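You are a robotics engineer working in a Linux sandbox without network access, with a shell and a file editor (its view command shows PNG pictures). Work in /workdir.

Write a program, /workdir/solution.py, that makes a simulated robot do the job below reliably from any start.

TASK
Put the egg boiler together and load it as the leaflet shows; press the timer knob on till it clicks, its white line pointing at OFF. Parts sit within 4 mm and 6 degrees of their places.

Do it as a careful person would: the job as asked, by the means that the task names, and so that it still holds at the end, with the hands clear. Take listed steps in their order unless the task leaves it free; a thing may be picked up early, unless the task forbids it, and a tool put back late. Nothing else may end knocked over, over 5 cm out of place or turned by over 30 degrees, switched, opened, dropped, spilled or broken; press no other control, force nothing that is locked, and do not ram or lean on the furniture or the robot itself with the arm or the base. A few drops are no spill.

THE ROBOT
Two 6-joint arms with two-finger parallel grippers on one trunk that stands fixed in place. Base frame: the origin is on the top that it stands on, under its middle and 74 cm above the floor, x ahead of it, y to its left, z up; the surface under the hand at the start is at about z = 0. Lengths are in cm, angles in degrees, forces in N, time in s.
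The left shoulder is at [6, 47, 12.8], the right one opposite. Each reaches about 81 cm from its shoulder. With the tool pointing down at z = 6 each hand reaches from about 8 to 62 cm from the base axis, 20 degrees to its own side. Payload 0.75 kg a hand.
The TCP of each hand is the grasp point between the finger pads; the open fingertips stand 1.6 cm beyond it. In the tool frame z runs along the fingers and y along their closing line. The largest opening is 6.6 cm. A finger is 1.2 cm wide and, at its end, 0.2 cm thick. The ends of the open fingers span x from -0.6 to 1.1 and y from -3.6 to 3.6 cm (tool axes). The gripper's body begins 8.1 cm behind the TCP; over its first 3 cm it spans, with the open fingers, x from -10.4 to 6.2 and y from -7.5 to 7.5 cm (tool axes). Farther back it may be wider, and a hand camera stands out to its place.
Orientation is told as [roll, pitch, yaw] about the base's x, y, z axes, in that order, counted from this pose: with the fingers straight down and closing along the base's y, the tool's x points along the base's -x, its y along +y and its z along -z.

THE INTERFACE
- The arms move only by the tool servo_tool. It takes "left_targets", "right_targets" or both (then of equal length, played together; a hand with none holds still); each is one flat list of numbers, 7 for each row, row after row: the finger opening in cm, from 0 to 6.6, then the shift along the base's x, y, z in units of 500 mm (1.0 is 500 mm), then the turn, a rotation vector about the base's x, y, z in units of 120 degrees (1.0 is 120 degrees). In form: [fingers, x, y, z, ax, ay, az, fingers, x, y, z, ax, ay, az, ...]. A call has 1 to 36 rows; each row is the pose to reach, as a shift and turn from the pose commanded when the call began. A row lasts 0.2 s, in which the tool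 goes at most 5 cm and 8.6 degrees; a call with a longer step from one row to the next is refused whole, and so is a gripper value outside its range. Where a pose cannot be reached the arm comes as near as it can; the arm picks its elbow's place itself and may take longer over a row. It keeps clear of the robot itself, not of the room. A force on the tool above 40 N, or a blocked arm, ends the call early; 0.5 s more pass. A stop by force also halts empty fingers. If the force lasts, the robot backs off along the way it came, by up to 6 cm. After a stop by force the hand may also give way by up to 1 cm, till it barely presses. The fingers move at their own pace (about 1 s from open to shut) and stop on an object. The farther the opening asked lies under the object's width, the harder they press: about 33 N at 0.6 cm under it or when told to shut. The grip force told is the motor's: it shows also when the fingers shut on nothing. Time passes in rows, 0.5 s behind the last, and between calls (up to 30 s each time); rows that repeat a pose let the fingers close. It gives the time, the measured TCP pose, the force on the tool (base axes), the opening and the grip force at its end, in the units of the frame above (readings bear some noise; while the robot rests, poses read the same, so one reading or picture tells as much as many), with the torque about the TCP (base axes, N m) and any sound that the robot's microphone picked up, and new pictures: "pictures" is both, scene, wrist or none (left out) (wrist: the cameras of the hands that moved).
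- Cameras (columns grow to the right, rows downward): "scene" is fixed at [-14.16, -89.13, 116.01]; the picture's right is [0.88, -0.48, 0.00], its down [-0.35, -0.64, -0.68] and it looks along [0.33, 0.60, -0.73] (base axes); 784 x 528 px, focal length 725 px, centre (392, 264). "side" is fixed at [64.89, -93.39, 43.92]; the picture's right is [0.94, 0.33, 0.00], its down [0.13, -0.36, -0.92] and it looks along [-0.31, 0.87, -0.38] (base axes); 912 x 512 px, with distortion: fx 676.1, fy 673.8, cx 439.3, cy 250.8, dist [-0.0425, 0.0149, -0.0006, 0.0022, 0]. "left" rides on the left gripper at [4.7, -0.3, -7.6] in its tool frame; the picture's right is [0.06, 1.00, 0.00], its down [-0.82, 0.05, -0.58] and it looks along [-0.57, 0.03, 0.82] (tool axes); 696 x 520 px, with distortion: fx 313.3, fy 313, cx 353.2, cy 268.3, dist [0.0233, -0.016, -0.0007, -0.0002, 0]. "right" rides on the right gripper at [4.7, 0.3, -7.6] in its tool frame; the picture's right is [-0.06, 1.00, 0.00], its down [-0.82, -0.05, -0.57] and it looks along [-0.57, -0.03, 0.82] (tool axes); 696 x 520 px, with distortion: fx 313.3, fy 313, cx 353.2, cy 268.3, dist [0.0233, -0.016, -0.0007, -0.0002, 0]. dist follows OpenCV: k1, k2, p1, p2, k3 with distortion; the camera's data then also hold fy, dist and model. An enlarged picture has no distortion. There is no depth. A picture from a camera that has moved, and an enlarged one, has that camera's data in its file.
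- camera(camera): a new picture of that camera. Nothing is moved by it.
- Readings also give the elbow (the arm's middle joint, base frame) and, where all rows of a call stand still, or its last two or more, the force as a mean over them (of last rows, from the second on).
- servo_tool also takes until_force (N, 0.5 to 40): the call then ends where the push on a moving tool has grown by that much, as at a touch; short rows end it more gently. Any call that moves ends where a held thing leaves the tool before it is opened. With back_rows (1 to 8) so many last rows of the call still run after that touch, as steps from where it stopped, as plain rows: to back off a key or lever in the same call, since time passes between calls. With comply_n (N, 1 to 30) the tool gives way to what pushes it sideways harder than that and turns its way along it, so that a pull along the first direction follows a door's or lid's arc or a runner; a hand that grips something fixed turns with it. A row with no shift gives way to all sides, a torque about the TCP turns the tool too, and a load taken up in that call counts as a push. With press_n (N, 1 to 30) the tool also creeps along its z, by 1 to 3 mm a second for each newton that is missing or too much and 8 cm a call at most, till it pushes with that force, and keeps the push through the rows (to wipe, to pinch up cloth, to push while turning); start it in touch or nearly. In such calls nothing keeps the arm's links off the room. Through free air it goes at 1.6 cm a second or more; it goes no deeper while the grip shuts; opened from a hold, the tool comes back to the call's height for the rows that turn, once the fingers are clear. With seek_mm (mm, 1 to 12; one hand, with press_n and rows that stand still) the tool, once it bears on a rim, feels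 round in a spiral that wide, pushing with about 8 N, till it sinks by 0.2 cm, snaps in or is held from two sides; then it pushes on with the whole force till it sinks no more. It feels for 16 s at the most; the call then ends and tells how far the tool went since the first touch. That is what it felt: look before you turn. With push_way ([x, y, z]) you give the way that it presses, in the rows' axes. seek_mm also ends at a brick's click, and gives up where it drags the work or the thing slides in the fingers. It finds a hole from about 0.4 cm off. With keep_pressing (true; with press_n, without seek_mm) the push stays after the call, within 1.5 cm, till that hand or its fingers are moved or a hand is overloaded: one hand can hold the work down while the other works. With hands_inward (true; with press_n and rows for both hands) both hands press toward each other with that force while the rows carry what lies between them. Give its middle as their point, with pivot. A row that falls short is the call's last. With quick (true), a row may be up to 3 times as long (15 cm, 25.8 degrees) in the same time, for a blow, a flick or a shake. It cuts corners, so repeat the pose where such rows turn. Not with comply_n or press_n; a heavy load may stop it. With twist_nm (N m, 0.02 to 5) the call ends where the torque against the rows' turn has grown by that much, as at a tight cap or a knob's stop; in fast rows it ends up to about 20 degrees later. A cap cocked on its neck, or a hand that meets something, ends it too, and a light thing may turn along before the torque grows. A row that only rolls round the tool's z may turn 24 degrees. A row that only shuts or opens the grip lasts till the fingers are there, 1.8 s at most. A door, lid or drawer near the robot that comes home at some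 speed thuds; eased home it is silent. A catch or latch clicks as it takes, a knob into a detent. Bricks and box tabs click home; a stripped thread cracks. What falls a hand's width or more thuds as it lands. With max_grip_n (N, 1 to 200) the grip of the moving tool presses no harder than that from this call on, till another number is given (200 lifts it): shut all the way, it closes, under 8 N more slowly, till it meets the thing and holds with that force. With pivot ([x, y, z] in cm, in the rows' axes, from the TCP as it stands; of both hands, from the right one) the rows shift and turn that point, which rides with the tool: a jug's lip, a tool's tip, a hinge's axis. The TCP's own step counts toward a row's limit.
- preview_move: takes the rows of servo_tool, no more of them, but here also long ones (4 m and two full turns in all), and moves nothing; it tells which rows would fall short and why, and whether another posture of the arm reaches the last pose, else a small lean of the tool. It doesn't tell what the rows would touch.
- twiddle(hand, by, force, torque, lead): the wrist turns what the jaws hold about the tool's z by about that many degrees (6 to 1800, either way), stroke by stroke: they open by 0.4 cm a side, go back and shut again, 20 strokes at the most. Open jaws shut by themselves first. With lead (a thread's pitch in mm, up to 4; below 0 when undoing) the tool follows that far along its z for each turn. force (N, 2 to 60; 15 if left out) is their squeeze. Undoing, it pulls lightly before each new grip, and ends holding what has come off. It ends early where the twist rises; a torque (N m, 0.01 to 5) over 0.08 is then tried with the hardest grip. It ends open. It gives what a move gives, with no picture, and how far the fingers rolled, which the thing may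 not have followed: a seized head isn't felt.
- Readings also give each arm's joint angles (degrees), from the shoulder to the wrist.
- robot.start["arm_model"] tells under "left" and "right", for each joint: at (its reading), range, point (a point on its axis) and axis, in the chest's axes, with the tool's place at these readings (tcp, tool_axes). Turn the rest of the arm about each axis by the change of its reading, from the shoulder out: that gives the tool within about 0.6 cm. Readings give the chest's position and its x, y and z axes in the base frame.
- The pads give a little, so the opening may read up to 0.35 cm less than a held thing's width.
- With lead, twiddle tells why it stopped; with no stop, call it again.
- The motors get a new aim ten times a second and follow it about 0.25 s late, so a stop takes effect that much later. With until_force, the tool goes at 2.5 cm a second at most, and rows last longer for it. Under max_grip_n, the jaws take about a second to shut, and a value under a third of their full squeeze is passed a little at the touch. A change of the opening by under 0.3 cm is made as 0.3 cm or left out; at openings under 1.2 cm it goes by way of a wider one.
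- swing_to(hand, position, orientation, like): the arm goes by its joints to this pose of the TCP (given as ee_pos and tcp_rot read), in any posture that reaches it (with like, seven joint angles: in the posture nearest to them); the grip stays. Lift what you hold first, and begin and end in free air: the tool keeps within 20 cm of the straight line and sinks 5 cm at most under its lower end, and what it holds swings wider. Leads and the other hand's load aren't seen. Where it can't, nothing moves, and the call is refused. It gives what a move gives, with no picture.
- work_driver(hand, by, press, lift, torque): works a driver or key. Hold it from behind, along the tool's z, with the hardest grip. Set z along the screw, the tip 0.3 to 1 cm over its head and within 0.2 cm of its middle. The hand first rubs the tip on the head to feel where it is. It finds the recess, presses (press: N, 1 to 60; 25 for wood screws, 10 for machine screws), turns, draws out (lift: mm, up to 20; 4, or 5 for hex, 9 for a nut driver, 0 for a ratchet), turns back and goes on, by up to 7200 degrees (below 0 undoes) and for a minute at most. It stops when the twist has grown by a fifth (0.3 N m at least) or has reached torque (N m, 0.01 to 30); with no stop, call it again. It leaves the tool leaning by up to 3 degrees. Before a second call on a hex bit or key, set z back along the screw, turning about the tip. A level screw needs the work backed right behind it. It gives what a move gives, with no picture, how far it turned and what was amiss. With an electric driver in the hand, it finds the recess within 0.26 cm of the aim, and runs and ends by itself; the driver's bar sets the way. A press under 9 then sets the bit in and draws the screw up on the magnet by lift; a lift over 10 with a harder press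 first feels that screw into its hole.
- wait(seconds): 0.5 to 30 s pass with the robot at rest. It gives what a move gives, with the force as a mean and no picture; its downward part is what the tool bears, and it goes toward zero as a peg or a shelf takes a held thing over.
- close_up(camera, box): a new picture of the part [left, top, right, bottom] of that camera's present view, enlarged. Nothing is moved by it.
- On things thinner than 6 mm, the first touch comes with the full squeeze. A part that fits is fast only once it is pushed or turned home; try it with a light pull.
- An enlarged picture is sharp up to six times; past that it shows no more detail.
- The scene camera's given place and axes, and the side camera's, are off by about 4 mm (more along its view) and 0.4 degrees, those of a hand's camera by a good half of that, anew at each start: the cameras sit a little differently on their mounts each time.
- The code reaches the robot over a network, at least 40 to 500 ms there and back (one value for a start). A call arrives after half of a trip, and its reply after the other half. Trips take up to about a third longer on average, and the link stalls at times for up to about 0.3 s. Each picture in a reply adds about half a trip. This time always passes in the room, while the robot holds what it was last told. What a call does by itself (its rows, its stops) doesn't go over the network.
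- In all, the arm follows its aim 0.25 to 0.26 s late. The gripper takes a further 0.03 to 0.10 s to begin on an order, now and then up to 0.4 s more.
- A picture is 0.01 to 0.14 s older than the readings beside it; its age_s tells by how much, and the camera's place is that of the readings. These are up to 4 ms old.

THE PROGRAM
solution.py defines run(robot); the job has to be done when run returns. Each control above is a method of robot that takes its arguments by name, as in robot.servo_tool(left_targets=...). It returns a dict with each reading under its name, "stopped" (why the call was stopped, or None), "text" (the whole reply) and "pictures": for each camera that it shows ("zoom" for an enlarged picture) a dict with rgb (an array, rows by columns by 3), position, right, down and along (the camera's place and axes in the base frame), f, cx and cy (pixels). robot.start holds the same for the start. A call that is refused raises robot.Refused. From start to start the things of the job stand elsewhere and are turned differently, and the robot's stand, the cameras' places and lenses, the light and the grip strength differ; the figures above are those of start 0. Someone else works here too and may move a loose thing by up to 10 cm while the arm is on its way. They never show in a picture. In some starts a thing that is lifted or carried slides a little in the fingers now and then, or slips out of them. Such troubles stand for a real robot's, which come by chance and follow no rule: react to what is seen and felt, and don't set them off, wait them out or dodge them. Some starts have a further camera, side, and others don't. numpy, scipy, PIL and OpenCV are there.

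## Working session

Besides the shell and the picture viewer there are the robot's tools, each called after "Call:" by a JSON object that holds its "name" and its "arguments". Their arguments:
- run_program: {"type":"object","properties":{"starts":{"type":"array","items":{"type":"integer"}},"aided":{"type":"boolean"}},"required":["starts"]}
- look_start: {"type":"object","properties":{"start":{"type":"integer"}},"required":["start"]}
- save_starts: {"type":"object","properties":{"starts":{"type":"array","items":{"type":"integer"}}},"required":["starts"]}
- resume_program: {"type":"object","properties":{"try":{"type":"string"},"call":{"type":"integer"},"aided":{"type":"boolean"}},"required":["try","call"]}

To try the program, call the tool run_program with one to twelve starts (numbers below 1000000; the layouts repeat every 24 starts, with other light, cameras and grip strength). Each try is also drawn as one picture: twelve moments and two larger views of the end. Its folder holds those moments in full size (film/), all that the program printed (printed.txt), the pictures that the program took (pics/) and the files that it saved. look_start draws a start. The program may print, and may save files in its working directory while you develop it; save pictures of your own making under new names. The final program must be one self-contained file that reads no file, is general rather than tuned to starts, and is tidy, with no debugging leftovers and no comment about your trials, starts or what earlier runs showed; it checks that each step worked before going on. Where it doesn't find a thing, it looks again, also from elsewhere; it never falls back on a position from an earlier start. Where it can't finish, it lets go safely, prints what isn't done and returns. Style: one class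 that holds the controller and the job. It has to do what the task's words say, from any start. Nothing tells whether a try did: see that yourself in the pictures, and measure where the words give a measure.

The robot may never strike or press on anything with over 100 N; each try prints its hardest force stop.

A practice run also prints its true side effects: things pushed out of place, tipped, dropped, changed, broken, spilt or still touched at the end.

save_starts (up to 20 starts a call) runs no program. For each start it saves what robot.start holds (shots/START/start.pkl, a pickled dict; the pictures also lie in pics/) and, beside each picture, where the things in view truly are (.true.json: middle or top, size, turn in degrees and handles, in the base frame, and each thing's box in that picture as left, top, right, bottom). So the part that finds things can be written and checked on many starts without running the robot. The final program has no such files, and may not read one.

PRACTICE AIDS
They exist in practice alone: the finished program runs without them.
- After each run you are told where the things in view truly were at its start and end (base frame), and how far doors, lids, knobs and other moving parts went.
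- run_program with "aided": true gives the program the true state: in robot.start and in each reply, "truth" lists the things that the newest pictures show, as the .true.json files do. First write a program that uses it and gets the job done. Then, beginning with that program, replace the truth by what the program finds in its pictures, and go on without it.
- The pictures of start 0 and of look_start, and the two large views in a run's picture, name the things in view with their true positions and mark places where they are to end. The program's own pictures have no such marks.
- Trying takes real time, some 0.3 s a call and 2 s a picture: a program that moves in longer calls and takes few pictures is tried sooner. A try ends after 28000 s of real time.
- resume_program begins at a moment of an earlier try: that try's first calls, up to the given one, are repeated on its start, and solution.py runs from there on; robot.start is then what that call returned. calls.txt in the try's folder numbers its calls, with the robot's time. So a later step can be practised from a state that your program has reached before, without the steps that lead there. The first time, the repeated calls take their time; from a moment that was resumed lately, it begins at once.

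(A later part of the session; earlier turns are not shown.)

Call:
{"name": "run_program", "arguments": {"starts": [15,16,18,21,0,9,30,34,41,27,29,32], "aided": true}}

```text
start 15: the program ran to its end; ended at 1188 s after 745 calls; force stops 1, the hardest at 40 N; side effects: none; picture: runs/023_start15/film.png
truly, at the start (base frame, cm): egg boiler base middle [36.4, -0.3, 3.9], turned -92.0 degrees; water dish middle [26.1, -37.6, 1.6], turned -33.0 degrees; red egg rack middle [28.6, 20.3, 3.4], turned -92.0 degrees; white egg middle [15.8, 36.4, 2.9], turned -93.0 degrees; white egg middle [25.3, 45.5, 3.7], turned 3.0 degrees; white egg middle [15.4, 21.7, 2.9], turned 129.0 degrees; white egg middle [31.8, 34.3, 4.3], turned -92.0 degrees; steam ring middle [53.9, 40.8, 3.9], turned 165.0 degrees; white cup rack middle [29.3, -19.8, 3.1], turned -90.0 degrees; poaching cup middle [40.2, 16.1, 2.2], turned 4.0 degrees; poaching cup middle [48.9, 20.5, 2.2], turned 79.0 degrees; boiler lid middle [54.8, -36.1, 4.9], turned -102.0 degrees; timer knob middle [49.0, -12.7, 1.7], turned -40.0 degrees; green drying board middle [37.1, 28.5, 1.2], turned -92.0 degrees; green drying board middle [37.5, -28.0, 0.4], turned -90.0 degrees; egg boiler leaflet middle [66.6, 0.7, 13.3], turned -89.0 degrees
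truly, at the end (base frame, cm): egg boiler base middle [35.6, 0.6, 3.9], turned -102.0 degrees; water dish middle [38.2, 0.1, 4.8], turned -44.0 degrees; red egg rack middle [38.0, 0.2, 9.6], turned -104.0 degrees; white egg middle [34.3, -2.1, 9.1], turned 136.0 degrees; white egg middle [35.8, 3.9, 9.1], turned -74.0 degrees; white egg middle [40.3, -3.6, 9.2], turned 84.0 degrees; white egg middle [41.8, 2.4, 9.2], turned -154.0 degrees; steam ring middle [38.2, 0.1, 10.4], turned 124.0 degrees; white cup rack middle [38.2, 0.1, 15.3], turned -102.0 degrees; poaching cup middle [37.4, -3.8, 13.6], turned -26.0 degrees; poaching cup middle [39.0, 4.2, 13.6], turned 28.0 degrees; boiler lid middle [38.3, 0.1, 17.2], turned -55.0 degrees; timer knob middle [27.6, 2.3, 3.9], turned -102.0 degrees; red napkin middle [30.8, -57.2, 2.1], its own corners [[31.3, -55.2, 0.1], [40.4, -59.6, 0.2], [37.1, -49.0, 0.1], [20.7, -53.4, 0.1]], 33% lying open; green drying board middle [37.1, 28.5, 1.2], turned -92.0 degrees; green drying board middle [37.5, -28.0, 0.4], turned -90.0 degrees
58 TRUE [-0.24 -0.07 17.2 ] tilt 0 yaw 47.0
[744 z251] travel left [25.99 43.01 27.8 ] q [-12. -19.  96.   0. 102.  -1.] miss [ 0.35  0.06 -0.91] 4.2s cpu 0.0
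[745 z251] travel right [ 25.99 -42.99  27.8 ] q [ 10. -20.  96.   2. 104.  -1.] miss [ 0.4   0.12 -1.1 ] 3.3s cpu 0.0
The egg boiler is put together and loaded.
offsets {'left': array([ 0.58,  0.11, -0.31, -0.49, -0.61,  1.77]), 'right': array([ 1.07,  0.44, -0.7 , -2.18, -2.75,  1.39])}
real 1836 s {'servo_tool': 1233, 'close_up': 271}

start 16: the program ran to its end; ended at 992 s after 509 calls; force stops 0; side effects: none; picture: runs/023_start16/film.png
truly, at the start (base frame, cm): egg boiler base middle [36.0, -4.1, 3.9], turned -92.0 degrees; water dish middle [29.7, -41.9, 1.6], turned 106.0 degrees; red egg rack middle [29.3, 14.5, 3.4], turned -90.0 degrees; white egg middle [17.2, 38.6, 2.9], turned -141.0 degrees; white egg middle [26.8, 44.0, 2.3], turned -14.0 degrees; white egg middle [15.5, 18.0, 2.9], turned -47.0 degrees; white egg middle [31.9, 28.6, 4.3], turned -90.0 degrees; steam ring middle [44.0, 33.5, 4.2], turned -89.0 degrees; white cup rack middle [32.7, -26.7, 3.1], turned 87.0 degrees; poaching cup middle [43.5, 16.0, 2.2], turned -90.0 degrees; poaching cup middle [50.0, 10.5, 2.2], turned -90.0 degrees; boiler lid middle [54.0, -40.7, 4.9], turned -130.0 degrees; timer knob middle [52.3, -10.6, 0.9], turned -80.0 degrees; green drying board middle [37.5, 23.0, 1.2], turned -90.0 degrees; green drying board middle [36.3, -33.1, 0.4], turned -89.0 degrees; red napkin middle [30.8, -62.2, 2.1], its own corners [[31.3, -60.2, 0.1], [40.4, -64.6, 0.2], [37.1, -54.0, 0.1], [20.7, -58.4, 0.1]], 33% lying open
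truly, at the end (base frame, cm): egg boiler base middle [36.0, -4.2, 3.9], turned -92.0 degrees; water dish middle [38.5, -4.2, 4.8], turned 154.0 degrees; red egg rack middle [38.5, -4.2, 9.6], turned -93.0 degrees; white egg middle [35.5, -1.0, 9.2], turned 115.0 degrees; white egg middle [41.5, -7.3, 9.2], turned -172.0 degrees; white egg middle [35.3, -7.0, 9.2], turned -60.0 degrees; white egg middle [41.7, -1.3, 9.2], turned -160.0 degrees; steam ring middle [38.5, -4.3, 10.4], turned -140.0 degrees; white cup rack middle [38.3, -4.3, 15.3], turned 86.0 degrees; poaching cup middle [38.7, -0.2, 13.6], turned -134.0 degrees; poaching cup middle [37.8, -8.3, 14.3], turned -145.0 degrees; boiler lid middle [38.5, -4.4, 17.2], turned -81.0 degrees; timer knob middle [27.7, -3.9, 3.9], turned -88.0 degrees; green drying board middle [36.3, -33.1, 0.4], turned -89.0 degrees; red napkin middle [30.8, -62.2, 2.1], its own corners [[31.3, -60.2, 0.1], [40.4, -64.6, 0.2], [37.1, -54.0, 0.1], [20.7, -58.4, 0.1]], 33% lying open; green drying board middle [37.5, 23.0, 1.2], turned -90.0 degrees
45 TRUE [-0.01  0.11 17.2 ] tilt 0 yaw 11.0
[508 z197] travel left [25.99 43.   27.81] q [-12. -19.  97.   0. 101.   1.] miss [ 0.38  0.16 -0.39] 5.5s cpu 0.0
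[509 z197] travel right [ 25.99 -43.    27.81] q [ 11. -19.  97.   3. 101.  -1.] miss [ 0.47 -0.05 -0.44] 3.5s cpu 0.0
The egg boiler is put together and loaded.
offsets {'left': array([ 0.08,  0.14, -0.48, -0.4 ,  0.09, -0.24]), 'right': array([ 0.92,  0.63, -0.66, -3.09,  0.4 ,  1.03])}
real 1629 s {'servo_tool': 1021, 'close_up': 317}

start 18: the program ran to its end; ended at 731 s after 510 calls; force stops 0; side effects: none; picture: runs/023_start18/film.png
truly, at the start (base frame, cm): egg boiler base middle [37.4, -1.4, 3.9], turned -91.0 degrees; water dish middle [26.5, -38.3, 1.6], turned -91.0 degrees; red egg rack middle [30.8, 19.2, 3.4], turned 178.0 degrees; white egg middle [17.5, 36.9, 2.9], turned -139.0 degrees; white egg middle [31.9, 40.4, 4.3], turned -90.0 degrees; white egg middle [17.2, 25.6, 2.9], turned 124.0 degrees; white egg middle [31.9, 33.6, 4.3], turned -90.0 degrees; steam ring middle [49.2, 44.9, 4.0], turned -89.0 degrees; white cup rack middle [26.9, -20.1, 3.1], turned -180.0 degrees; poaching cup middle [50.0, 21.7, 2.2], turned -23.0 degrees; poaching cup middle [45.4, 13.3, 2.2], turned -19.0 degrees; boiler lid middle [52.4, -32.9, 5.0], turned -11.0 degrees; timer knob middle [40.1, -18.6, 1.7], turned 176.0 degrees; green drying board middle [37.5, 28.0, 1.2], turned -90.0 degrees; green drying board middle [36.7, -28.5, 0.4], turned -91.0 degrees; egg boiler leaflet middle [67.5, 1.0, 13.3], turned -90.0 degrees
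truly, at the end (base frame, cm): egg boiler base middle [37.4, -1.4, 3.9], turned -91.0 degrees; water dish middle [39.9, -1.4, 4.8], turned -93.0 degrees; red egg rack middle [40.0, -1.5, 9.6], turned 179.0 degrees; white egg middle [36.9, 1.7, 9.2], turned 25.0 degrees; white egg middle [43.1, 1.5, 9.1], turned -151.0 degrees; white egg middle [43.0, -4.7, 9.2], turned 31.0 degrees; white egg middle [36.8, -4.5, 9.1], turned -31.0 degrees; steam ring middle [39.9, -1.5, 10.4], turned -129.0 degrees; white cup rack middle [39.9, -1.4, 15.3], turned -92.0 degrees; poaching cup middle [40.0, 2.7, 13.6], turned -53.0 degrees; poaching cup middle [39.7, -5.5, 13.6], turned -41.0 degrees; boiler lid middle [39.9, -1.6, 17.2], turned 24.0 degrees; timer knob middle [29.1, -1.2, 3.9], turned -90.0 degrees; red napkin middle [30.8, -57.2, 2.1], its own corners [[31.3, -55.2, 0.1], [40.4, -59.6, 0.2], [37.1, -49.0, 0.1], [20.7, -53.4, 0.1]], 33% lying open; green drying board middle [36.7, -28.5, 0.4], turned -91.0 degrees; green drying board middle [37.5, 28.0, 1.2], turned -90.0 degrees
45 TRUE [-0.    0.16 17.2 ] tilt 0 yaw 115.0
[509 z199] travel left [25.99 43.   27.81] q [-12. -18.  96.   2. 102.   0.] miss [ 0.32  0.21 -0.64] 4.0s cpu 0.0
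[510 z199] travel right [ 25.99 -43.    27.81] q [ 12. -18.  95.  -0. 100.  -3.] miss [ 0.42  0.2  -0.83] 3.3s cpu 0.0
The egg boiler is put together and loaded.
offsets {'left': array([-0.15, -0.46, -0.19, -1.72, -1.32, -0.72]), 'right': array([-1.12, -0.41,  0.27,  0.39,  1.92,  2.61])}
real 1371 s {'servo_tool': 811, 'close_up': 227}

start 21: the program ran to its end; ended at 674 s after 443 calls; force stops 0; side effects: none; picture: runs/023_start21/film.png
truly, at the start (base frame, cm): egg boiler base middle [35.9, 0.1, 3.9], turned -90.0 degrees; water dish middle [26.3, -38.7, 1.6], turned -88.0 degrees; red egg rack middle [29.3, 19.5, 3.4], turned -90.0 degrees; white egg middle [18.3, 35.4, 2.9], turned -83.0 degrees; white egg middle [31.9, 40.4, 4.3], turned -90.0 degrees; white egg middle [25.1, 33.6, 4.3], turned -90.0 degrees; white egg middle [21.3, 48.7, 2.3], turned -16.0 degrees; steam ring middle [49.6, 38.6, 4.2], turned -112.0 degrees; white cup rack middle [27.5, -20.4, 3.1], turned -88.0 degrees; poaching cup middle [43.5, 21.0, 2.2], turned -90.0 degrees; poaching cup middle [50.0, 15.5, 2.2], turned -90.0 degrees; boiler lid middle [52.2, -38.9, 4.8], turned -1.0 degrees; timer knob middle [46.6, -11.8, 1.7], turned 117.0 degrees; green drying board middle [37.5, 28.0, 1.2], turned -90.0 degrees; green drying board middle [36.0, -28.4, 0.4], turned -88.0 degrees; egg boiler leaflet middle [66.9, -4.5, 13.3], turned -92.0 degrees
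truly, at the end (base frame, cm): egg boiler base middle [35.9, 0.1, 3.9], turned -90.0 degrees; water dish middle [38.4, 0.2, 4.8], turned -99.0 degrees; red egg rack middle [38.3, 0.2, 9.6], turned -90.0 degrees; white egg middle [41.4, 3.3, 9.2], turned 27.0 degrees; white egg middle [35.2, 3.3, 9.2], turned -161.0 degrees; white egg middle [35.2, -2.9, 9.2], turned 112.0 degrees; white egg middle [41.4, -2.9, 9.2], turned 165.0 degrees; steam ring middle [38.4, 0.2, 10.4], turned -142.0 degrees; white cup rack middle [38.5, 0.2, 15.3], turned -90.0 degrees; poaching cup middle [38.6, 4.2, 13.6], turned -110.0 degrees; poaching cup middle [38.5, -3.9, 13.6], turned -122.0 degrees; boiler lid middle [38.6, 0.2, 17.2], turned 50.0 degrees; timer knob middle [27.6, 0.1, 3.9], turned -90.0 degrees; red napkin middle [30.8, -57.1, 2.1], its own corners [[31.3, -55.2, 0.1], [40.4, -59.5, 0.2], [37.2, -49.0, 0.1], [20.7, -53.4, 0.1]], 33% lying open; green drying board middle [36.0, -28.4, 0.4], turned -88.0 degrees; green drying board middle [37.5, 28.0, 1.2], turned -90.0 degrees
misfit 0.50 TRUE [-0.2 -0.1 17.2] tilt 0 yaw 140.0
[442 z183] travel left [26.  43.  27.8] q [-12. -19.  96.  -0.  99.  -2.] miss [ 0.45 -0.1  -0.8 ] 4.1s cpu 0.0
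[443 z183] travel right [ 26.  -43.   27.8] q [ 10. -19.  97.   1.  99.  -3.] miss [ 0.35  0.12 -0.34] 3.4s cpu 0.0
The egg boiler is put together and loaded.
offsets {'left': array([ 0.13,  0.23, -0.24,  0.3 ,  2.1 ,  2.62]), 'right': array([ 0.8 ,  0.38, -0.94, -1.45,  1.54,  2.9 ])}
real 1388 s {'servo_tool': 712, 'close_up': 227}

start 0: the program ran to its end; ended at 733 s after 451 calls; force stops 0; side effects: none; picture: runs/023_start0/film.png
truly, at the start (base frame, cm): egg boiler base middle [37.0, 0.0, 3.9], turned -90.0 degrees; water dish middle [26.2, -39.7, 1.6], turned 11.0 degrees; red egg rack middle [29.3, 19.5, 3.4], turned -90.0 degrees; white egg middle [19.3, 47.0, 2.1], turned -174.0 degrees; white egg middle [31.9, 40.4, 4.3], turned -90.0 degrees; white egg middle [17.3, 30.6, 2.2], turned 89.0 degrees; white egg middle [31.9, 33.6, 4.3], turned -90.0 degrees; steam ring middle [50.9, 42.9, 4.0], turned -137.0 degrees; white cup rack middle [27.4, -19.5, 3.1], turned -90.0 degrees; poaching cup middle [43.5, 21.0, 2.2], turned -90.0 degrees; poaching cup middle [45.2, 13.2, 2.2], turned 102.0 degrees; boiler lid middle [50.6, -36.0, 5.0], turned 55.0 degrees; timer knob middle [40.7, -12.2, 1.7], turned -37.0 degrees; green drying board middle [37.5, 28.0, 1.2], turned -90.0 degrees; green drying board middle [35.7, -27.7, 0.4], turned -90.0 degrees; egg boiler leaflet middle [66.6, -1.6, 13.3], turned -90.0 degrees
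truly, at the end (base frame, cm): egg boiler base middle [37.0, 0.0, 3.9], turned -90.0 degrees; water dish middle [39.5, -0.1, 4.8], turned 91.0 degrees; red egg rack middle [39.3, 0.0, 9.6], turned -90.0 degrees; white egg middle [36.2, -3.1, 9.2], turned 93.0 degrees; white egg middle [36.2, 3.1, 9.2], turned -130.0 degrees; white egg middle [42.4, -3.1, 9.2], turned 167.0 degrees; white egg middle [42.4, 3.1, 9.1], turned -120.0 degrees; steam ring middle [39.5, 0.0, 10.4], turned -176.0 degrees; white cup rack middle [39.4, -0.1, 15.3], turned -89.0 degrees; poaching cup middle [39.4, 4.0, 13.6], turned -109.0 degrees; poaching cup middle [39.6, -4.2, 13.6], turned 89.0 degrees; boiler lid middle [39.5, -0.2, 17.2], turned 96.0 degrees; timer knob middle [28.7, 0.0, 3.9], turned -89.0 degrees; red napkin middle [30.8, -57.2, 2.1], its own corners [[31.3, -55.2, 0.1], [40.4, -59.6, 0.2], [37.1, -49.0, 0.1], [20.7, -53.4, 0.1]], 33% lying open; green drying board middle [35.7, -27.7, 0.4], turned -90.0 degrees; green drying board middle [37.5, 28.0, 1.2], turned -90.0 degrees
isfit 0.51 TRUE [ 0.   0.2 17.2] tilt 0 yaw -174.0
[450 z190] travel left [26.  43.  27.8] q [-12. -19.  96.   1. 101.   1.] miss [ 0.35  0.   -0.68] 4.1s cpu 0.0
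[451 z190] travel right [ 26.  -43.   27.8] q [ 12. -18.  96.  -3. 101.   5.] miss [ 0.25  0.1  -0.72] 3.6s cpu 0.0
The egg boiler is put together and loaded.
offsets {'left': array([ 0.51, -0.18,  0.13, -0.69,  0.06, -1.56]), 'right': array([-0.94, -0.33,  0.03,  2.65, -0.38, -4.31])}
real 1397 s {'servo_tool': 737, 'close_up': 220}

start 9: the program ran to its end; ended at 405 s after 212 calls; force stops 4, the hardest at 46 N; side effects: none; picture: runs/023_start9/film.png
truly, at the start (base frame, cm): egg boiler base middle [37.4, -5.0, 3.9], turned -93.0 degrees; water dish middle [25.4, -43.0, 1.6], turned -88.0 degrees; red egg rack middle [29.3, 14.5, 3.4], turned -90.0 degrees; white egg middle [16.7, 32.4, 2.9], turned 3.0 degrees; white egg middle [33.2, 43.8, 2.2], turned 172.0 degrees; white egg middle [25.1, 28.6, 4.3], turned -90.0 degrees; white egg middle [31.9, 28.6, 4.3], turned -90.0 degrees; steam ring middle [49.9, 29.8, 4.2], turned 3.0 degrees; white cup rack middle [26.6, -24.8, 3.1], turned -88.0 degrees; poaching cup middle [40.9, 10.5, 2.2], turned 91.0 degrees; poaching cup middle [50.0, 10.5, 2.2], turned -90.0 degrees; boiler lid middle [44.9, -37.9, 5.0], turned 173.0 degrees; timer knob middle [40.0, -22.2, 1.7], turned -4.0 degrees; green drying board middle [37.5, 23.0, 1.2], turned -90.0 degrees; green drying board middle [35.0, -32.7, 0.4], turned -88.0 degrees; egg boiler leaflet middle [66.9, -7.2, 13.3], turned -88.0 degrees
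truly, at the end (base frame, cm): egg boiler base middle [38.4, -5.6, 3.9], turned -84.0 degrees; water dish middle [25.4, -43.0, 1.6], turned -88.0 degrees; red egg rack middle [29.3, 14.5, 3.4], turned -90.0 degrees; white egg middle [16.7, 32.4, 2.9], turned 3.0 degrees; white egg middle [33.2, 43.8, 2.2], turned 172.0 degrees; white egg middle [25.1, 28.6, 4.3], turned -90.0 degrees; white egg middle [31.9, 28.6, 4.3], turned -90.0 degrees; steam ring middle [49.9, 29.8, 4.2], turned 3.0 degrees; white cup rack middle [26.6, -24.8, 3.1], turned -88.0 degrees; poaching cup middle [40.9, 10.5, 2.2], turned 91.0 degrees; poaching cup middle [50.0, 10.5, 2.2], turned -90.0 degrees; boiler lid middle [44.9, -37.9, 5.0], turned 173.0 degrees; timer knob middle [40.9, -22.6, 1.7], turned -28.0 degrees; green drying board middle [35.0, -32.7, 0.4], turned -88.0 degrees; red napkin middle [30.8, -62.2, 2.1], its own corners [[31.3, -60.2, 0.1], [40.4, -64.6, 0.2], [37.1, -54.0, 0.1], [20.7, -58.4, 0.1]], 33% lying open; green drying board middle [37.5, 23.0, 1.2], turned -90.0 degrees
] travel left [26.01 42.99 27.8 ] q [-12. -18.  97.  -3. 103.  -2.] miss [-0.02  0.06 -0.61] 4.1s cpu 0.0
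[212 z89] travel right [ 26.01 -43.01  27.8 ] q [ 11. -18.  98.   1. 101.  -0.] miss [ 0.57 -0.2  -0.49] 3.4s cpu 0.0
Not in place: knob, dish, egg rack, egg 1, egg 2, egg 3, egg 4, ring, cup rack, cup 1, cup 2, lid.
offsets {'left': array([ 0.28,  0.6 , -1.7 ,  3.38, -1.31,  1.63]), 'right': array([ 0.9 , -0.33, -1.26, -1.2 , -0.05,  1.09])}
real 668 s {'servo_tool': 373, 'close_up': 102}

start 30: the program ran to its end; ended at 873 s after 572 calls; force stops 0; side effects: none; picture: runs/023_start30/film.png
truly, at the start (base frame, cm): egg boiler base middle [39.2, 4.6, 3.9], turned -87.0 degrees; water dish middle [26.6, -32.4, 1.6], turned -90.0 degrees; red egg rack middle [29.3, 24.5, 3.4], turned -90.0 degrees; white egg middle [17.2, 34.3, 2.2], turned 55.0 degrees; white egg middle [31.9, 45.4, 4.3], turned -90.0 degrees; white egg middle [17.3, 24.5, 2.9], turned -172.0 degrees; white egg middle [31.9, 38.6, 4.3], turned -90.0 degrees; steam ring middle [52.2, 46.9, 3.9], turned -63.0 degrees; white cup rack middle [28.5, -14.3, 3.1], turned -90.0 degrees; poaching cup middle [41.9, 26.5, 2.2], turned 114.0 degrees; poaching cup middle [50.0, 20.5, 2.2], turned -90.0 degrees; boiler lid middle [52.2, -35.6, 4.8], turned 52.0 degrees; timer knob middle [47.0, -15.4, 1.7], turned 105.0 degrees; green drying board middle [37.5, 33.0, 1.2], turned -90.0 degrees; green drying board middle [36.6, -22.5, 0.4], turned -90.0 degrees; egg boiler leaflet middle [65.6, 10.4, 13.3], turned -91.0 degrees
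truly, at the end (base frame, cm): egg boiler base middle [39.2, 4.6, 3.9], turned -87.0 degrees; water dish middle [41.8, 4.8, 4.8], turned -48.0 degrees; red egg rack middle [41.9, 4.8, 9.6], turned -87.0 degrees; white egg middle [45.1, 1.9, 9.2], turned 110.0 degrees; white egg middle [38.6, 7.8, 9.2], turned -138.0 degrees; white egg middle [39.0, 1.6, 9.2], turned -127.0 degrees; white egg middle [44.8, 8.1, 9.2], turned -128.0 degrees; steam ring middle [41.8, 4.8, 10.4], turned -100.0 degrees; white cup rack middle [41.9, 4.9, 15.3], turned -86.0 degrees; poaching cup middle [41.6, 9.0, 13.6], turned 87.0 degrees; poaching cup middle [42.1, 0.9, 13.6], turned -105.0 degrees; boiler lid middle [41.9, 4.9, 17.2], turned 125.0 degrees; timer knob middle [31.0, 4.2, 3.9], turned -87.0 degrees; red napkin middle [30.8, -52.1, 2.1], its own corners [[31.3, -50.2, 0.1], [40.4, -54.5, 0.2], [37.2, -44.0, 0.1], [20.7, -48.4, 0.1]], 33% lying open; green drying board middle [37.5, 33.0, 1.2], turned -90.0 degrees; green drying board middle [36.6, -22.5, 0.4], turned -90.0 degrees
 TRUE [-0.21 -0.16 17.2 ] tilt 0 yaw -148.0
[571 z217] travel left [26.   42.99 27.82] q [-11. -18.  96.   0. 101.   0.] miss [ 0.14  0.03 -0.57] 4.2s cpu 0.0
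[572 z217] travel right [ 26.   -43.01  27.82] q [ 11. -19.  95.   2. 100.   1.] miss [ 0.36  0.13 -1.12] 3.6s cpu 0.0
The egg boiler is put together and loaded.
offsets {'left': array([-0.14,  0.08, -0.27, -0.45, -0.13, -0.31]), 'right': array([ 0.28, -0.14, -0.06, -1.59,  1.  , -1.84])}
real 1652 s {'servo_tool': 1003, 'close_up': 242}

start 34: the program ran to its end; ended at 510 s after 274 calls; force stops 0; side effects: eb egg1 broken; picture: runs/023_start34/film.png
truly, at the start (base frame, cm): egg boiler base middle [38.9, -1.9, 3.9], turned -91.0 degrees; water dish middle [26.5, -38.5, 1.6], turned -90.0 degrees; red egg rack middle [29.1, 19.6, 3.4], turned -91.0 degrees; white egg middle [18.8, 44.6, 2.0], turned -110.0 degrees; white egg middle [34.2, 48.4, 2.2], turned -154.0 degrees; white egg middle [25.1, 33.7, 4.3], turned -91.0 degrees; white egg middle [31.9, 33.6, 4.3], turned -91.0 degrees; steam ring middle [50.9, 43.7, 3.9], turned 77.0 degrees; white cup rack middle [28.4, -20.3, 3.1], turned -90.0 degrees; poaching cup middle [43.3, 20.9, 2.2], turned -91.0 degrees; poaching cup middle [49.8, 15.3, 2.2], turned -91.0 degrees; boiler lid middle [53.6, -34.9, 5.0], turned 100.0 degrees; timer knob middle [39.9, -15.5, 1.7], turned -107.0 degrees; green drying board middle [37.4, 28.0, 1.2], turned -91.0 degrees; red napkin middle [30.8, -57.2, 2.1], its own corners [[31.3, -55.2, 0.1], [40.4, -59.6, 0.2], [37.1, -49.0, 0.1], [20.7, -53.4, 0.1]], 33% lying open; green drying board middle [36.6, -28.5, 0.4], turned -90.0 degrees
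truly, at the end (base frame, cm): egg boiler base middle [38.9, -1.9, 3.9], turned -91.0 degrees; water dish middle [41.4, -2.0, 4.8], turned -110.0 degrees; red egg rack middle [41.5, -1.9, 9.6], turned -91.0 degrees; white egg middle [18.8, 44.6, 2.0], turned -110.0 degrees; white egg middle [-821.0, -7.3, -6073.9], turned -149.0 degrees; white egg middle [25.1, 33.7, 4.3], turned -91.0 degrees; white egg middle [31.9, 33.6, 4.3], turned -91.0 degrees; steam ring middle [50.9, 43.7, 3.9], turned 77.0 degrees; white cup rack middle [28.4, -20.3, 3.1], turned -90.0 degrees; poaching cup middle [43.3, 20.9, 2.2], turned -91.0 degrees; poaching cup middle [49.8, 15.3, 2.2], turned -91.0 degrees; boiler lid middle [63.5, -34.9, 4.2], turned 109.0 degrees; timer knob middle [30.6, -1.9, 3.9], turned -89.0 degrees; red napkin middle [30.8, -57.2, 2.1], its own corners [[31.3, -55.2, 0.1], [40.4, -59.6, 0.2], [37.1, -49.0, 0.1], [20.7, -53.4, 0.1]], 33% lying open; green drying board middle [37.4, 28.0, 1.2], turned -91.0 degrees; green drying board middle [36.6, -28.5, 0.4], turned -90.0 degrees
 0.31, 0.29] 
[274 z134] travel right [ 26.   -42.99  27.79] q [ 13. -19.  96.  -3. 102.   2.] miss [ 0.37 -0.1  -0.62] 6.2s cpu 0.0
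[274 z134] MISSING egg 4
Trying again: the egg 4 is nowhere to be seen.
Stopping: the egg 4 could not be seated.
Not in place: egg 1, egg 2, egg 3, egg 4, ring, cup rack, cup 1, cup 2, lid.
offsets {'left': array([ 1.08,  0.1 , -0.15, -1.31,  0.96,  0.89]), 'right': array([-0.89, -0.02,  0.  ,  3.15, -1.13, -1.67])}
real 827 s {'servo_tool': 378, 'close_up': 145}

start 41: the program ran to its end; ended at 675 s after 350 calls; force stops 0; side effects: none; picture: runs/023_start41/film.png
truly, at the start (base frame, cm): egg boiler base middle [35.8, -0.2, 3.9], turned 83.0 degrees; water dish middle [27.5, -38.0, 1.6], turned -90.0 degrees; red egg rack middle [29.3, 19.5, 3.4], turned -90.0 degrees; white egg middle [15.1, 35.3, 2.2], turned -83.0 degrees; white egg middle [31.9, 40.4, 4.3], turned -90.0 degrees; white egg middle [17.6, 28.8, 2.9], turned -29.0 degrees; white egg middle [31.9, 33.6, 4.3], turned -90.0 degrees; steam ring middle [48.4, 41.0, 4.1], turned -118.0 degrees; white cup rack middle [29.3, -19.8, 3.1], turned -90.0 degrees; poaching cup middle [40.8, 20.0, 2.2], turned 174.0 degrees; poaching cup middle [50.0, 15.5, 2.2], turned -90.0 degrees; boiler lid middle [50.7, -32.1, 5.0], turned -170.0 degrees; timer knob middle [51.0, -19.4, 1.7], turned -82.0 degrees; green drying board middle [37.5, 28.0, 1.2], turned -90.0 degrees; green drying board middle [37.5, -28.0, 0.4], turned -90.0 degrees; egg boiler leaflet middle [66.6, 1.4, 13.3], turned -89.0 degrees
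truly, at the end (base frame, cm): egg boiler base middle [34.5, -1.0, 3.9], turned 74.0 degrees; water dish middle [27.5, -38.0, 1.6], turned -90.0 degrees; red egg rack middle [29.3, 19.5, 3.4], turned -90.0 degrees; white egg middle [15.1, 35.3, 2.2], turned -83.0 degrees; white egg middle [31.9, 40.4, 4.3], turned -90.0 degrees; white egg middle [17.6, 28.8, 2.9], turned -29.0 degrees; white egg middle [31.9, 33.6, 4.3], turned -90.0 degrees; steam ring middle [48.4, 41.0, 4.1], turned -118.0 degrees; white cup rack middle [29.3, -19.8, 3.1], turned -90.0 degrees; poaching cup middle [40.8, 20.0, 2.2], turned 174.0 degrees; poaching cup middle [50.0, 15.5, 2.2], turned -90.0 degrees; boiler lid middle [50.7, -32.1, 5.0], turned -170.0 degrees; timer knob middle [42.5, -3.3, 3.9], turned 23.0 degrees; red napkin middle [30.8, -57.2, 2.1], its own corners [[31.3, -55.2, 0.1], [40.4, -59.6, 0.2], [37.1, -49.0, 0.1], [20.7, -53.4, 0.1]], 33% lying open; green drying board middle [37.5, 28.0, 1.2], turned -90.0 degrees; green drying board middle [37.5, -28.0, 0.4], turned -90.0 degrees
travel left [26.   43.01 27.81] q [-12. -18.  95.   1. 101.   5.] miss [ 0.16 -0.05 -0.84] 3.4s cpu 0.0
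[350 z119] travel right [ 26.   -42.99  27.81] q [ 13. -19.  96.  -2.  99.  -3.] miss [ 0.38  0.1  -0.85] 4.9s cpu 0.0
Not in place: knob, dish, egg rack, egg 1, egg 2, egg 3, egg 4, ring, cup rack, cup 1, cup 2, lid.
offsets {'left': array([ 0.08, -0.39,  0.24, -0.36,  0.31, -5.26]), 'right': array([-1.36, -0.1 , -0.31,  1.99,  2.32,  2.87])}
real 1110 s {'servo_tool': 657, 'close_up': 151}

start 27: the program ran to its end; ended at 863 s after 496 calls; force stops 0; side effects: none; picture: runs/023_start27/film.png
truly, at the start (base frame, cm): egg boiler base middle [37.0, 0.0, 3.9], turned -90.0 degrees; water dish middle [25.4, -40.3, 1.6], turned 2.0 degrees; red egg rack middle [28.5, 19.3, 3.4], turned -92.0 degrees; white egg middle [16.8, 35.2, 2.2], turned -90.0 degrees; white egg middle [31.8, 40.1, 4.3], turned -92.0 degrees; white egg middle [24.8, 33.5, 4.3], turned -92.0 degrees; white egg middle [31.6, 33.3, 4.3], turned -92.0 degrees; steam ring middle [48.9, 39.0, 4.1], turned 15.0 degrees; white cup rack middle [27.5, -20.4, 3.1], turned -88.0 degrees; poaching cup middle [42.8, 20.3, 2.2], turned -92.0 degrees; poaching cup middle [49.1, 14.6, 2.2], turned -92.0 degrees; boiler lid middle [43.8, -35.5, 5.0], turned -88.0 degrees; timer knob middle [39.1, -17.7, 1.7], turned 68.0 degrees; green drying board middle [37.0, 27.5, 1.2], turned -92.0 degrees; green drying board middle [36.0, -28.3, 0.4], turned -88.0 degrees; egg boiler leaflet middle [66.5, 5.2, 13.3], turned -90.0 degrees
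truly, at the end (base frame, cm): egg boiler base middle [37.0, 0.0, 3.9], turned -90.0 degrees; water dish middle [39.5, 0.0, 4.8], turned 95.0 degrees; red egg rack middle [39.6, -0.1, 9.6], turned -88.0 degrees; white egg middle [42.8, -3.1, 9.2], turned -161.0 degrees; white egg middle [36.3, 2.9, 9.2], turned -131.0 degrees; white egg middle [42.5, 3.1, 9.2], turned 168.0 degrees; white egg middle [36.6, -3.3, 9.2], turned 102.0 degrees; steam ring middle [39.5, 0.0, 10.4], turned -13.0 degrees; white cup rack middle [39.6, 0.0, 15.3], turned -90.0 degrees; poaching cup middle [39.6, 4.0, 13.6], turned -120.0 degrees; poaching cup middle [39.6, -4.0, 13.6], turned -112.0 degrees; boiler lid middle [39.5, -0.1, 17.2], turned -66.0 degrees; timer knob middle [28.7, 0.0, 3.9], turned -88.0 degrees; red napkin middle [30.8, -57.2, 2.1], its own corners [[31.3, -55.2, 0.1], [40.4, -59.6, 0.2], [37.1, -49.0, 0.1], [20.7, -53.4, 0.1]], 33% lying open; green drying board middle [36.0, -28.3, 0.4], turned -88.0 degrees; green drying board middle [37.0, 27.5, 1.2], turned -92.0 degrees
t 0.30 TRUE [ 0.   0.1 17.2] tilt 0 yaw 24.0
[495 z191] travel left [26.   43.02 27.81] q [-13. -18.  95.   1. 100.   1.] miss [ 0.26  0.07 -0.76] 4.8s cpu 0.0
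[496 z191] travel right [ 26.   -42.98  27.81] q [ 10. -19.  96.   3. 103.   2.] miss [ 0.39 -0.05 -0.71] 3.6s cpu 0.0
The egg boiler is put together and loaded.
offsets {'left': array([ 0.87, -0.4 ,  0.19, -0.99,  1.1 , -0.77]), 'right': array([ 1.44,  0.16, -0.48, -2.61, -1.05, -2.14])}
real 1641 s {'servo_tool': 888, 'close_up': 270}

start 29: the program ran to its end; ended at 849 s after 507 calls; force stops 0; side effects: none; picture: runs/023_start29/film.png
truly, at the start (base frame, cm): egg boiler base middle [36.4, -0.1, 3.9], turned -93.0 degrees; water dish middle [25.8, -38.4, 1.6], turned -88.0 degrees; red egg rack middle [29.3, 19.5, 3.4], turned -90.0 degrees; white egg middle [16.1, 37.1, 2.2], turned -89.0 degrees; white egg middle [31.9, 40.4, 4.3], turned -90.0 degrees; white egg middle [16.5, 29.7, 2.9], turned 33.0 degrees; white egg middle [31.9, 33.6, 4.3], turned -90.0 degrees; steam ring middle [50.4, 41.3, 4.0], turned -142.0 degrees; white cup rack middle [26.8, -20.2, 3.1], turned -88.0 degrees; poaching cup middle [43.5, 21.0, 2.2], turned -90.0 degrees; poaching cup middle [50.0, 15.5, 2.2], turned -90.0 degrees; boiler lid middle [50.5, -42.3, 4.7], turned 118.0 degrees; timer knob middle [37.6, -17.1, 1.7], turned -13.0 degrees; red napkin middle [30.8, -57.2, 2.1], its own corners [[31.3, -55.2, 0.1], [40.4, -59.6, 0.2], [37.1, -49.0, 0.1], [20.7, -53.4, 0.1]], 33% lying open; green drying board middle [35.4, -28.0, 0.4], turned -88.0 degrees; green drying board middle [37.5, 28.0, 1.2], turned -90.0 degrees
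truly, at the end (base frame, cm): egg boiler base middle [36.3, -0.1, 3.9], turned -93.0 degrees; water dish middle [38.9, -0.3, 4.8], turned -100.0 degrees; red egg rack middle [38.9, -0.1, 9.6], turned -93.0 degrees; white egg middle [41.8, -3.3, 9.1], turned 57.0 degrees; white egg middle [36.0, 3.2, 9.2], turned -112.0 degrees; white egg middle [42.1, 2.9, 9.2], turned -8.0 degrees; white egg middle [35.6, -3.0, 9.1], turned 117.0 degrees; steam ring middle [38.9, -0.2, 10.4], turned -175.0 degrees; white cup rack middle [38.9, -0.2, 15.3], turned -92.0 degrees; poaching cup middle [39.1, 3.9, 13.6], turned -124.0 degrees; poaching cup middle [38.8, -4.2, 13.6], turned -124.0 degrees; boiler lid middle [38.9, -0.2, 17.2], turned 174.0 degrees; timer knob middle [28.1, 0.3, 3.9], turned -96.0 degrees; red napkin middle [30.8, -57.2, 2.1], its own corners [[31.3, -55.2, 0.1], [40.4, -59.6, 0.2], [37.1, -49.0, 0.1], [20.7, -53.4, 0.1]], 33% lying open; green drying board middle [35.4, -28.0, 0.4], turned -88.0 degrees; green drying board middle [37.5, 28.0, 1.2], turned -90.0 degrees
35 TRUE [-0.1  -0.04 17.2 ] tilt 0 yaw -93.0
[506 z200] travel left [25.99 43.   27.81] q [ -9. -19.  96.  -4. 102.  -1.] miss [ 0.32 -0.18 -0.5 ] 4.5s cpu 0.0
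[507 z200] travel right [ 25.99 -43.    27.81] q [ 11. -19.  96.   1. 101.   0.] miss [ 0.54  0.22 -0.72] 3.5s cpu 0.0
The egg boiler is put together and loaded.
offsets {'left': array([-1.6 ,  0.57, -0.27,  4.21, -0.72,  2.19]), 'right': array([ 0.45,  0.26, -0.45, -1.38,  0.02, -0.21])}
real 1498 s {'servo_tool': 865, 'close_up': 267}

start 32: the program ran to its end; ended at 831 s after 471 calls; force stops 0; side effects: none; picture: runs/023_start32/film.png
truly, at the start (base frame, cm): egg boiler base middle [39.7, -1.3, 3.9], turned -89.0 degrees; water dish middle [24.8, -37.5, 1.6], turned 67.0 degrees; red egg rack middle [29.3, 18.3, 3.4], turned -91.0 degrees; white egg middle [18.0, 38.8, 2.1], turned -88.0 degrees; white egg middle [32.1, 39.2, 4.3], turned -91.0 degrees; white egg middle [22.3, 29.7, 3.7], turned 23.0 degrees; white egg middle [32.0, 32.4, 4.3], turned -91.0 degrees; steam ring middle [50.3, 41.6, 4.0], turned -22.0 degrees; white cup rack middle [29.3, -19.8, 3.1], turned -90.0 degrees; poaching cup middle [43.5, 19.7, 2.2], turned -91.0 degrees; poaching cup middle [50.0, 14.1, 2.2], turned -91.0 degrees; boiler lid middle [45.0, -35.5, 5.0], turned -90.0 degrees; timer knob middle [49.2, -17.3, 1.7], turned 77.0 degrees; green drying board middle [37.6, 26.7, 1.2], turned -91.0 degrees; green drying board middle [37.5, -28.0, 0.4], turned -90.0 degrees; egg boiler leaflet middle [67.3, -1.0, 13.3], turned -89.0 degrees
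truly, at the end (base frame, cm): egg boiler base middle [39.7, -1.3, 3.9], turned -89.0 degrees; water dish middle [42.1, -1.3, 4.8], turned 49.0 degrees; red egg rack middle [42.3, -1.3, 9.6], turned -88.0 degrees; white egg middle [45.5, -4.4, 9.2], turned -172.0 degrees; white egg middle [39.1, 1.7, 9.2], turned -139.0 degrees; white egg middle [45.3, 1.9, 9.1], turned 2.0 degrees; white egg middle [39.3, -4.5, 9.2], turned 99.0 degrees; steam ring middle [42.2, -1.2, 10.4], turned -49.0 degrees; white cup rack middle [42.2, -1.2, 15.3], turned -89.0 degrees; poaching cup middle [42.1, 2.9, 13.6], turned -109.0 degrees; poaching cup middle [42.3, -5.2, 13.6], turned -99.0 degrees; boiler lid middle [42.2, -1.2, 17.2], turned -70.0 degrees; timer knob middle [31.4, -1.5, 3.9], turned -87.0 degrees; red napkin middle [30.8, -57.1, 2.1], its own corners [[31.3, -55.2, 0.1], [40.4, -59.5, 0.2], [37.2, -49.0, 0.1], [20.7, -53.4, 0.1]], 33% lying open; green drying board middle [37.6, 26.7, 1.2], turned -90.0 degrees; green drying board middle [37.5, -28.0, 0.4], turned -90.0 degrees
sfit 0.19 TRUE [-0.   -0.06 17.2 ] tilt 0 yaw 19.0
[470 z190] travel left [26.  43.  27.8] q [-13. -19.  97.   3. 101.  -1.] miss [ 0.22 -0.06 -0.32] 4.7s cpu 0.0
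[471 z190] travel right [ 26.  -43.   27.8] q [ 12. -19.  96.  -2. 102.  -2.] miss [ 0.46  0.34 -0.74] 3.6s cpu 0.0
The egg boiler is put together and loaded.
offsets {'left': array([ 1.15, -0.01, -0.37, -2.54, -0.24,  0.93]), 'right': array([-0.82, -0.13, -0.05,  1.68, -0.92,  1.19])}
real 1588 s {'servo_tool': 845, 'close_up': 248}
```

```bash
cd /workdir; wc -l core.py dev.py; cat solution.py; ls runs | tail -15
```

```text
 1368 core.py
  136 dev.py
 1504 total
import sys
sys.path.insert(0,"/workdir")
import dev
def run(robot): dev.go(robot)
022_start6
022_start7
022_start9
023_start0
023_start15
023_start16
023_start18
023_start21
023_start27
023_start29
023_start30
023_start32
023_start34
023_start41
023_start9
```

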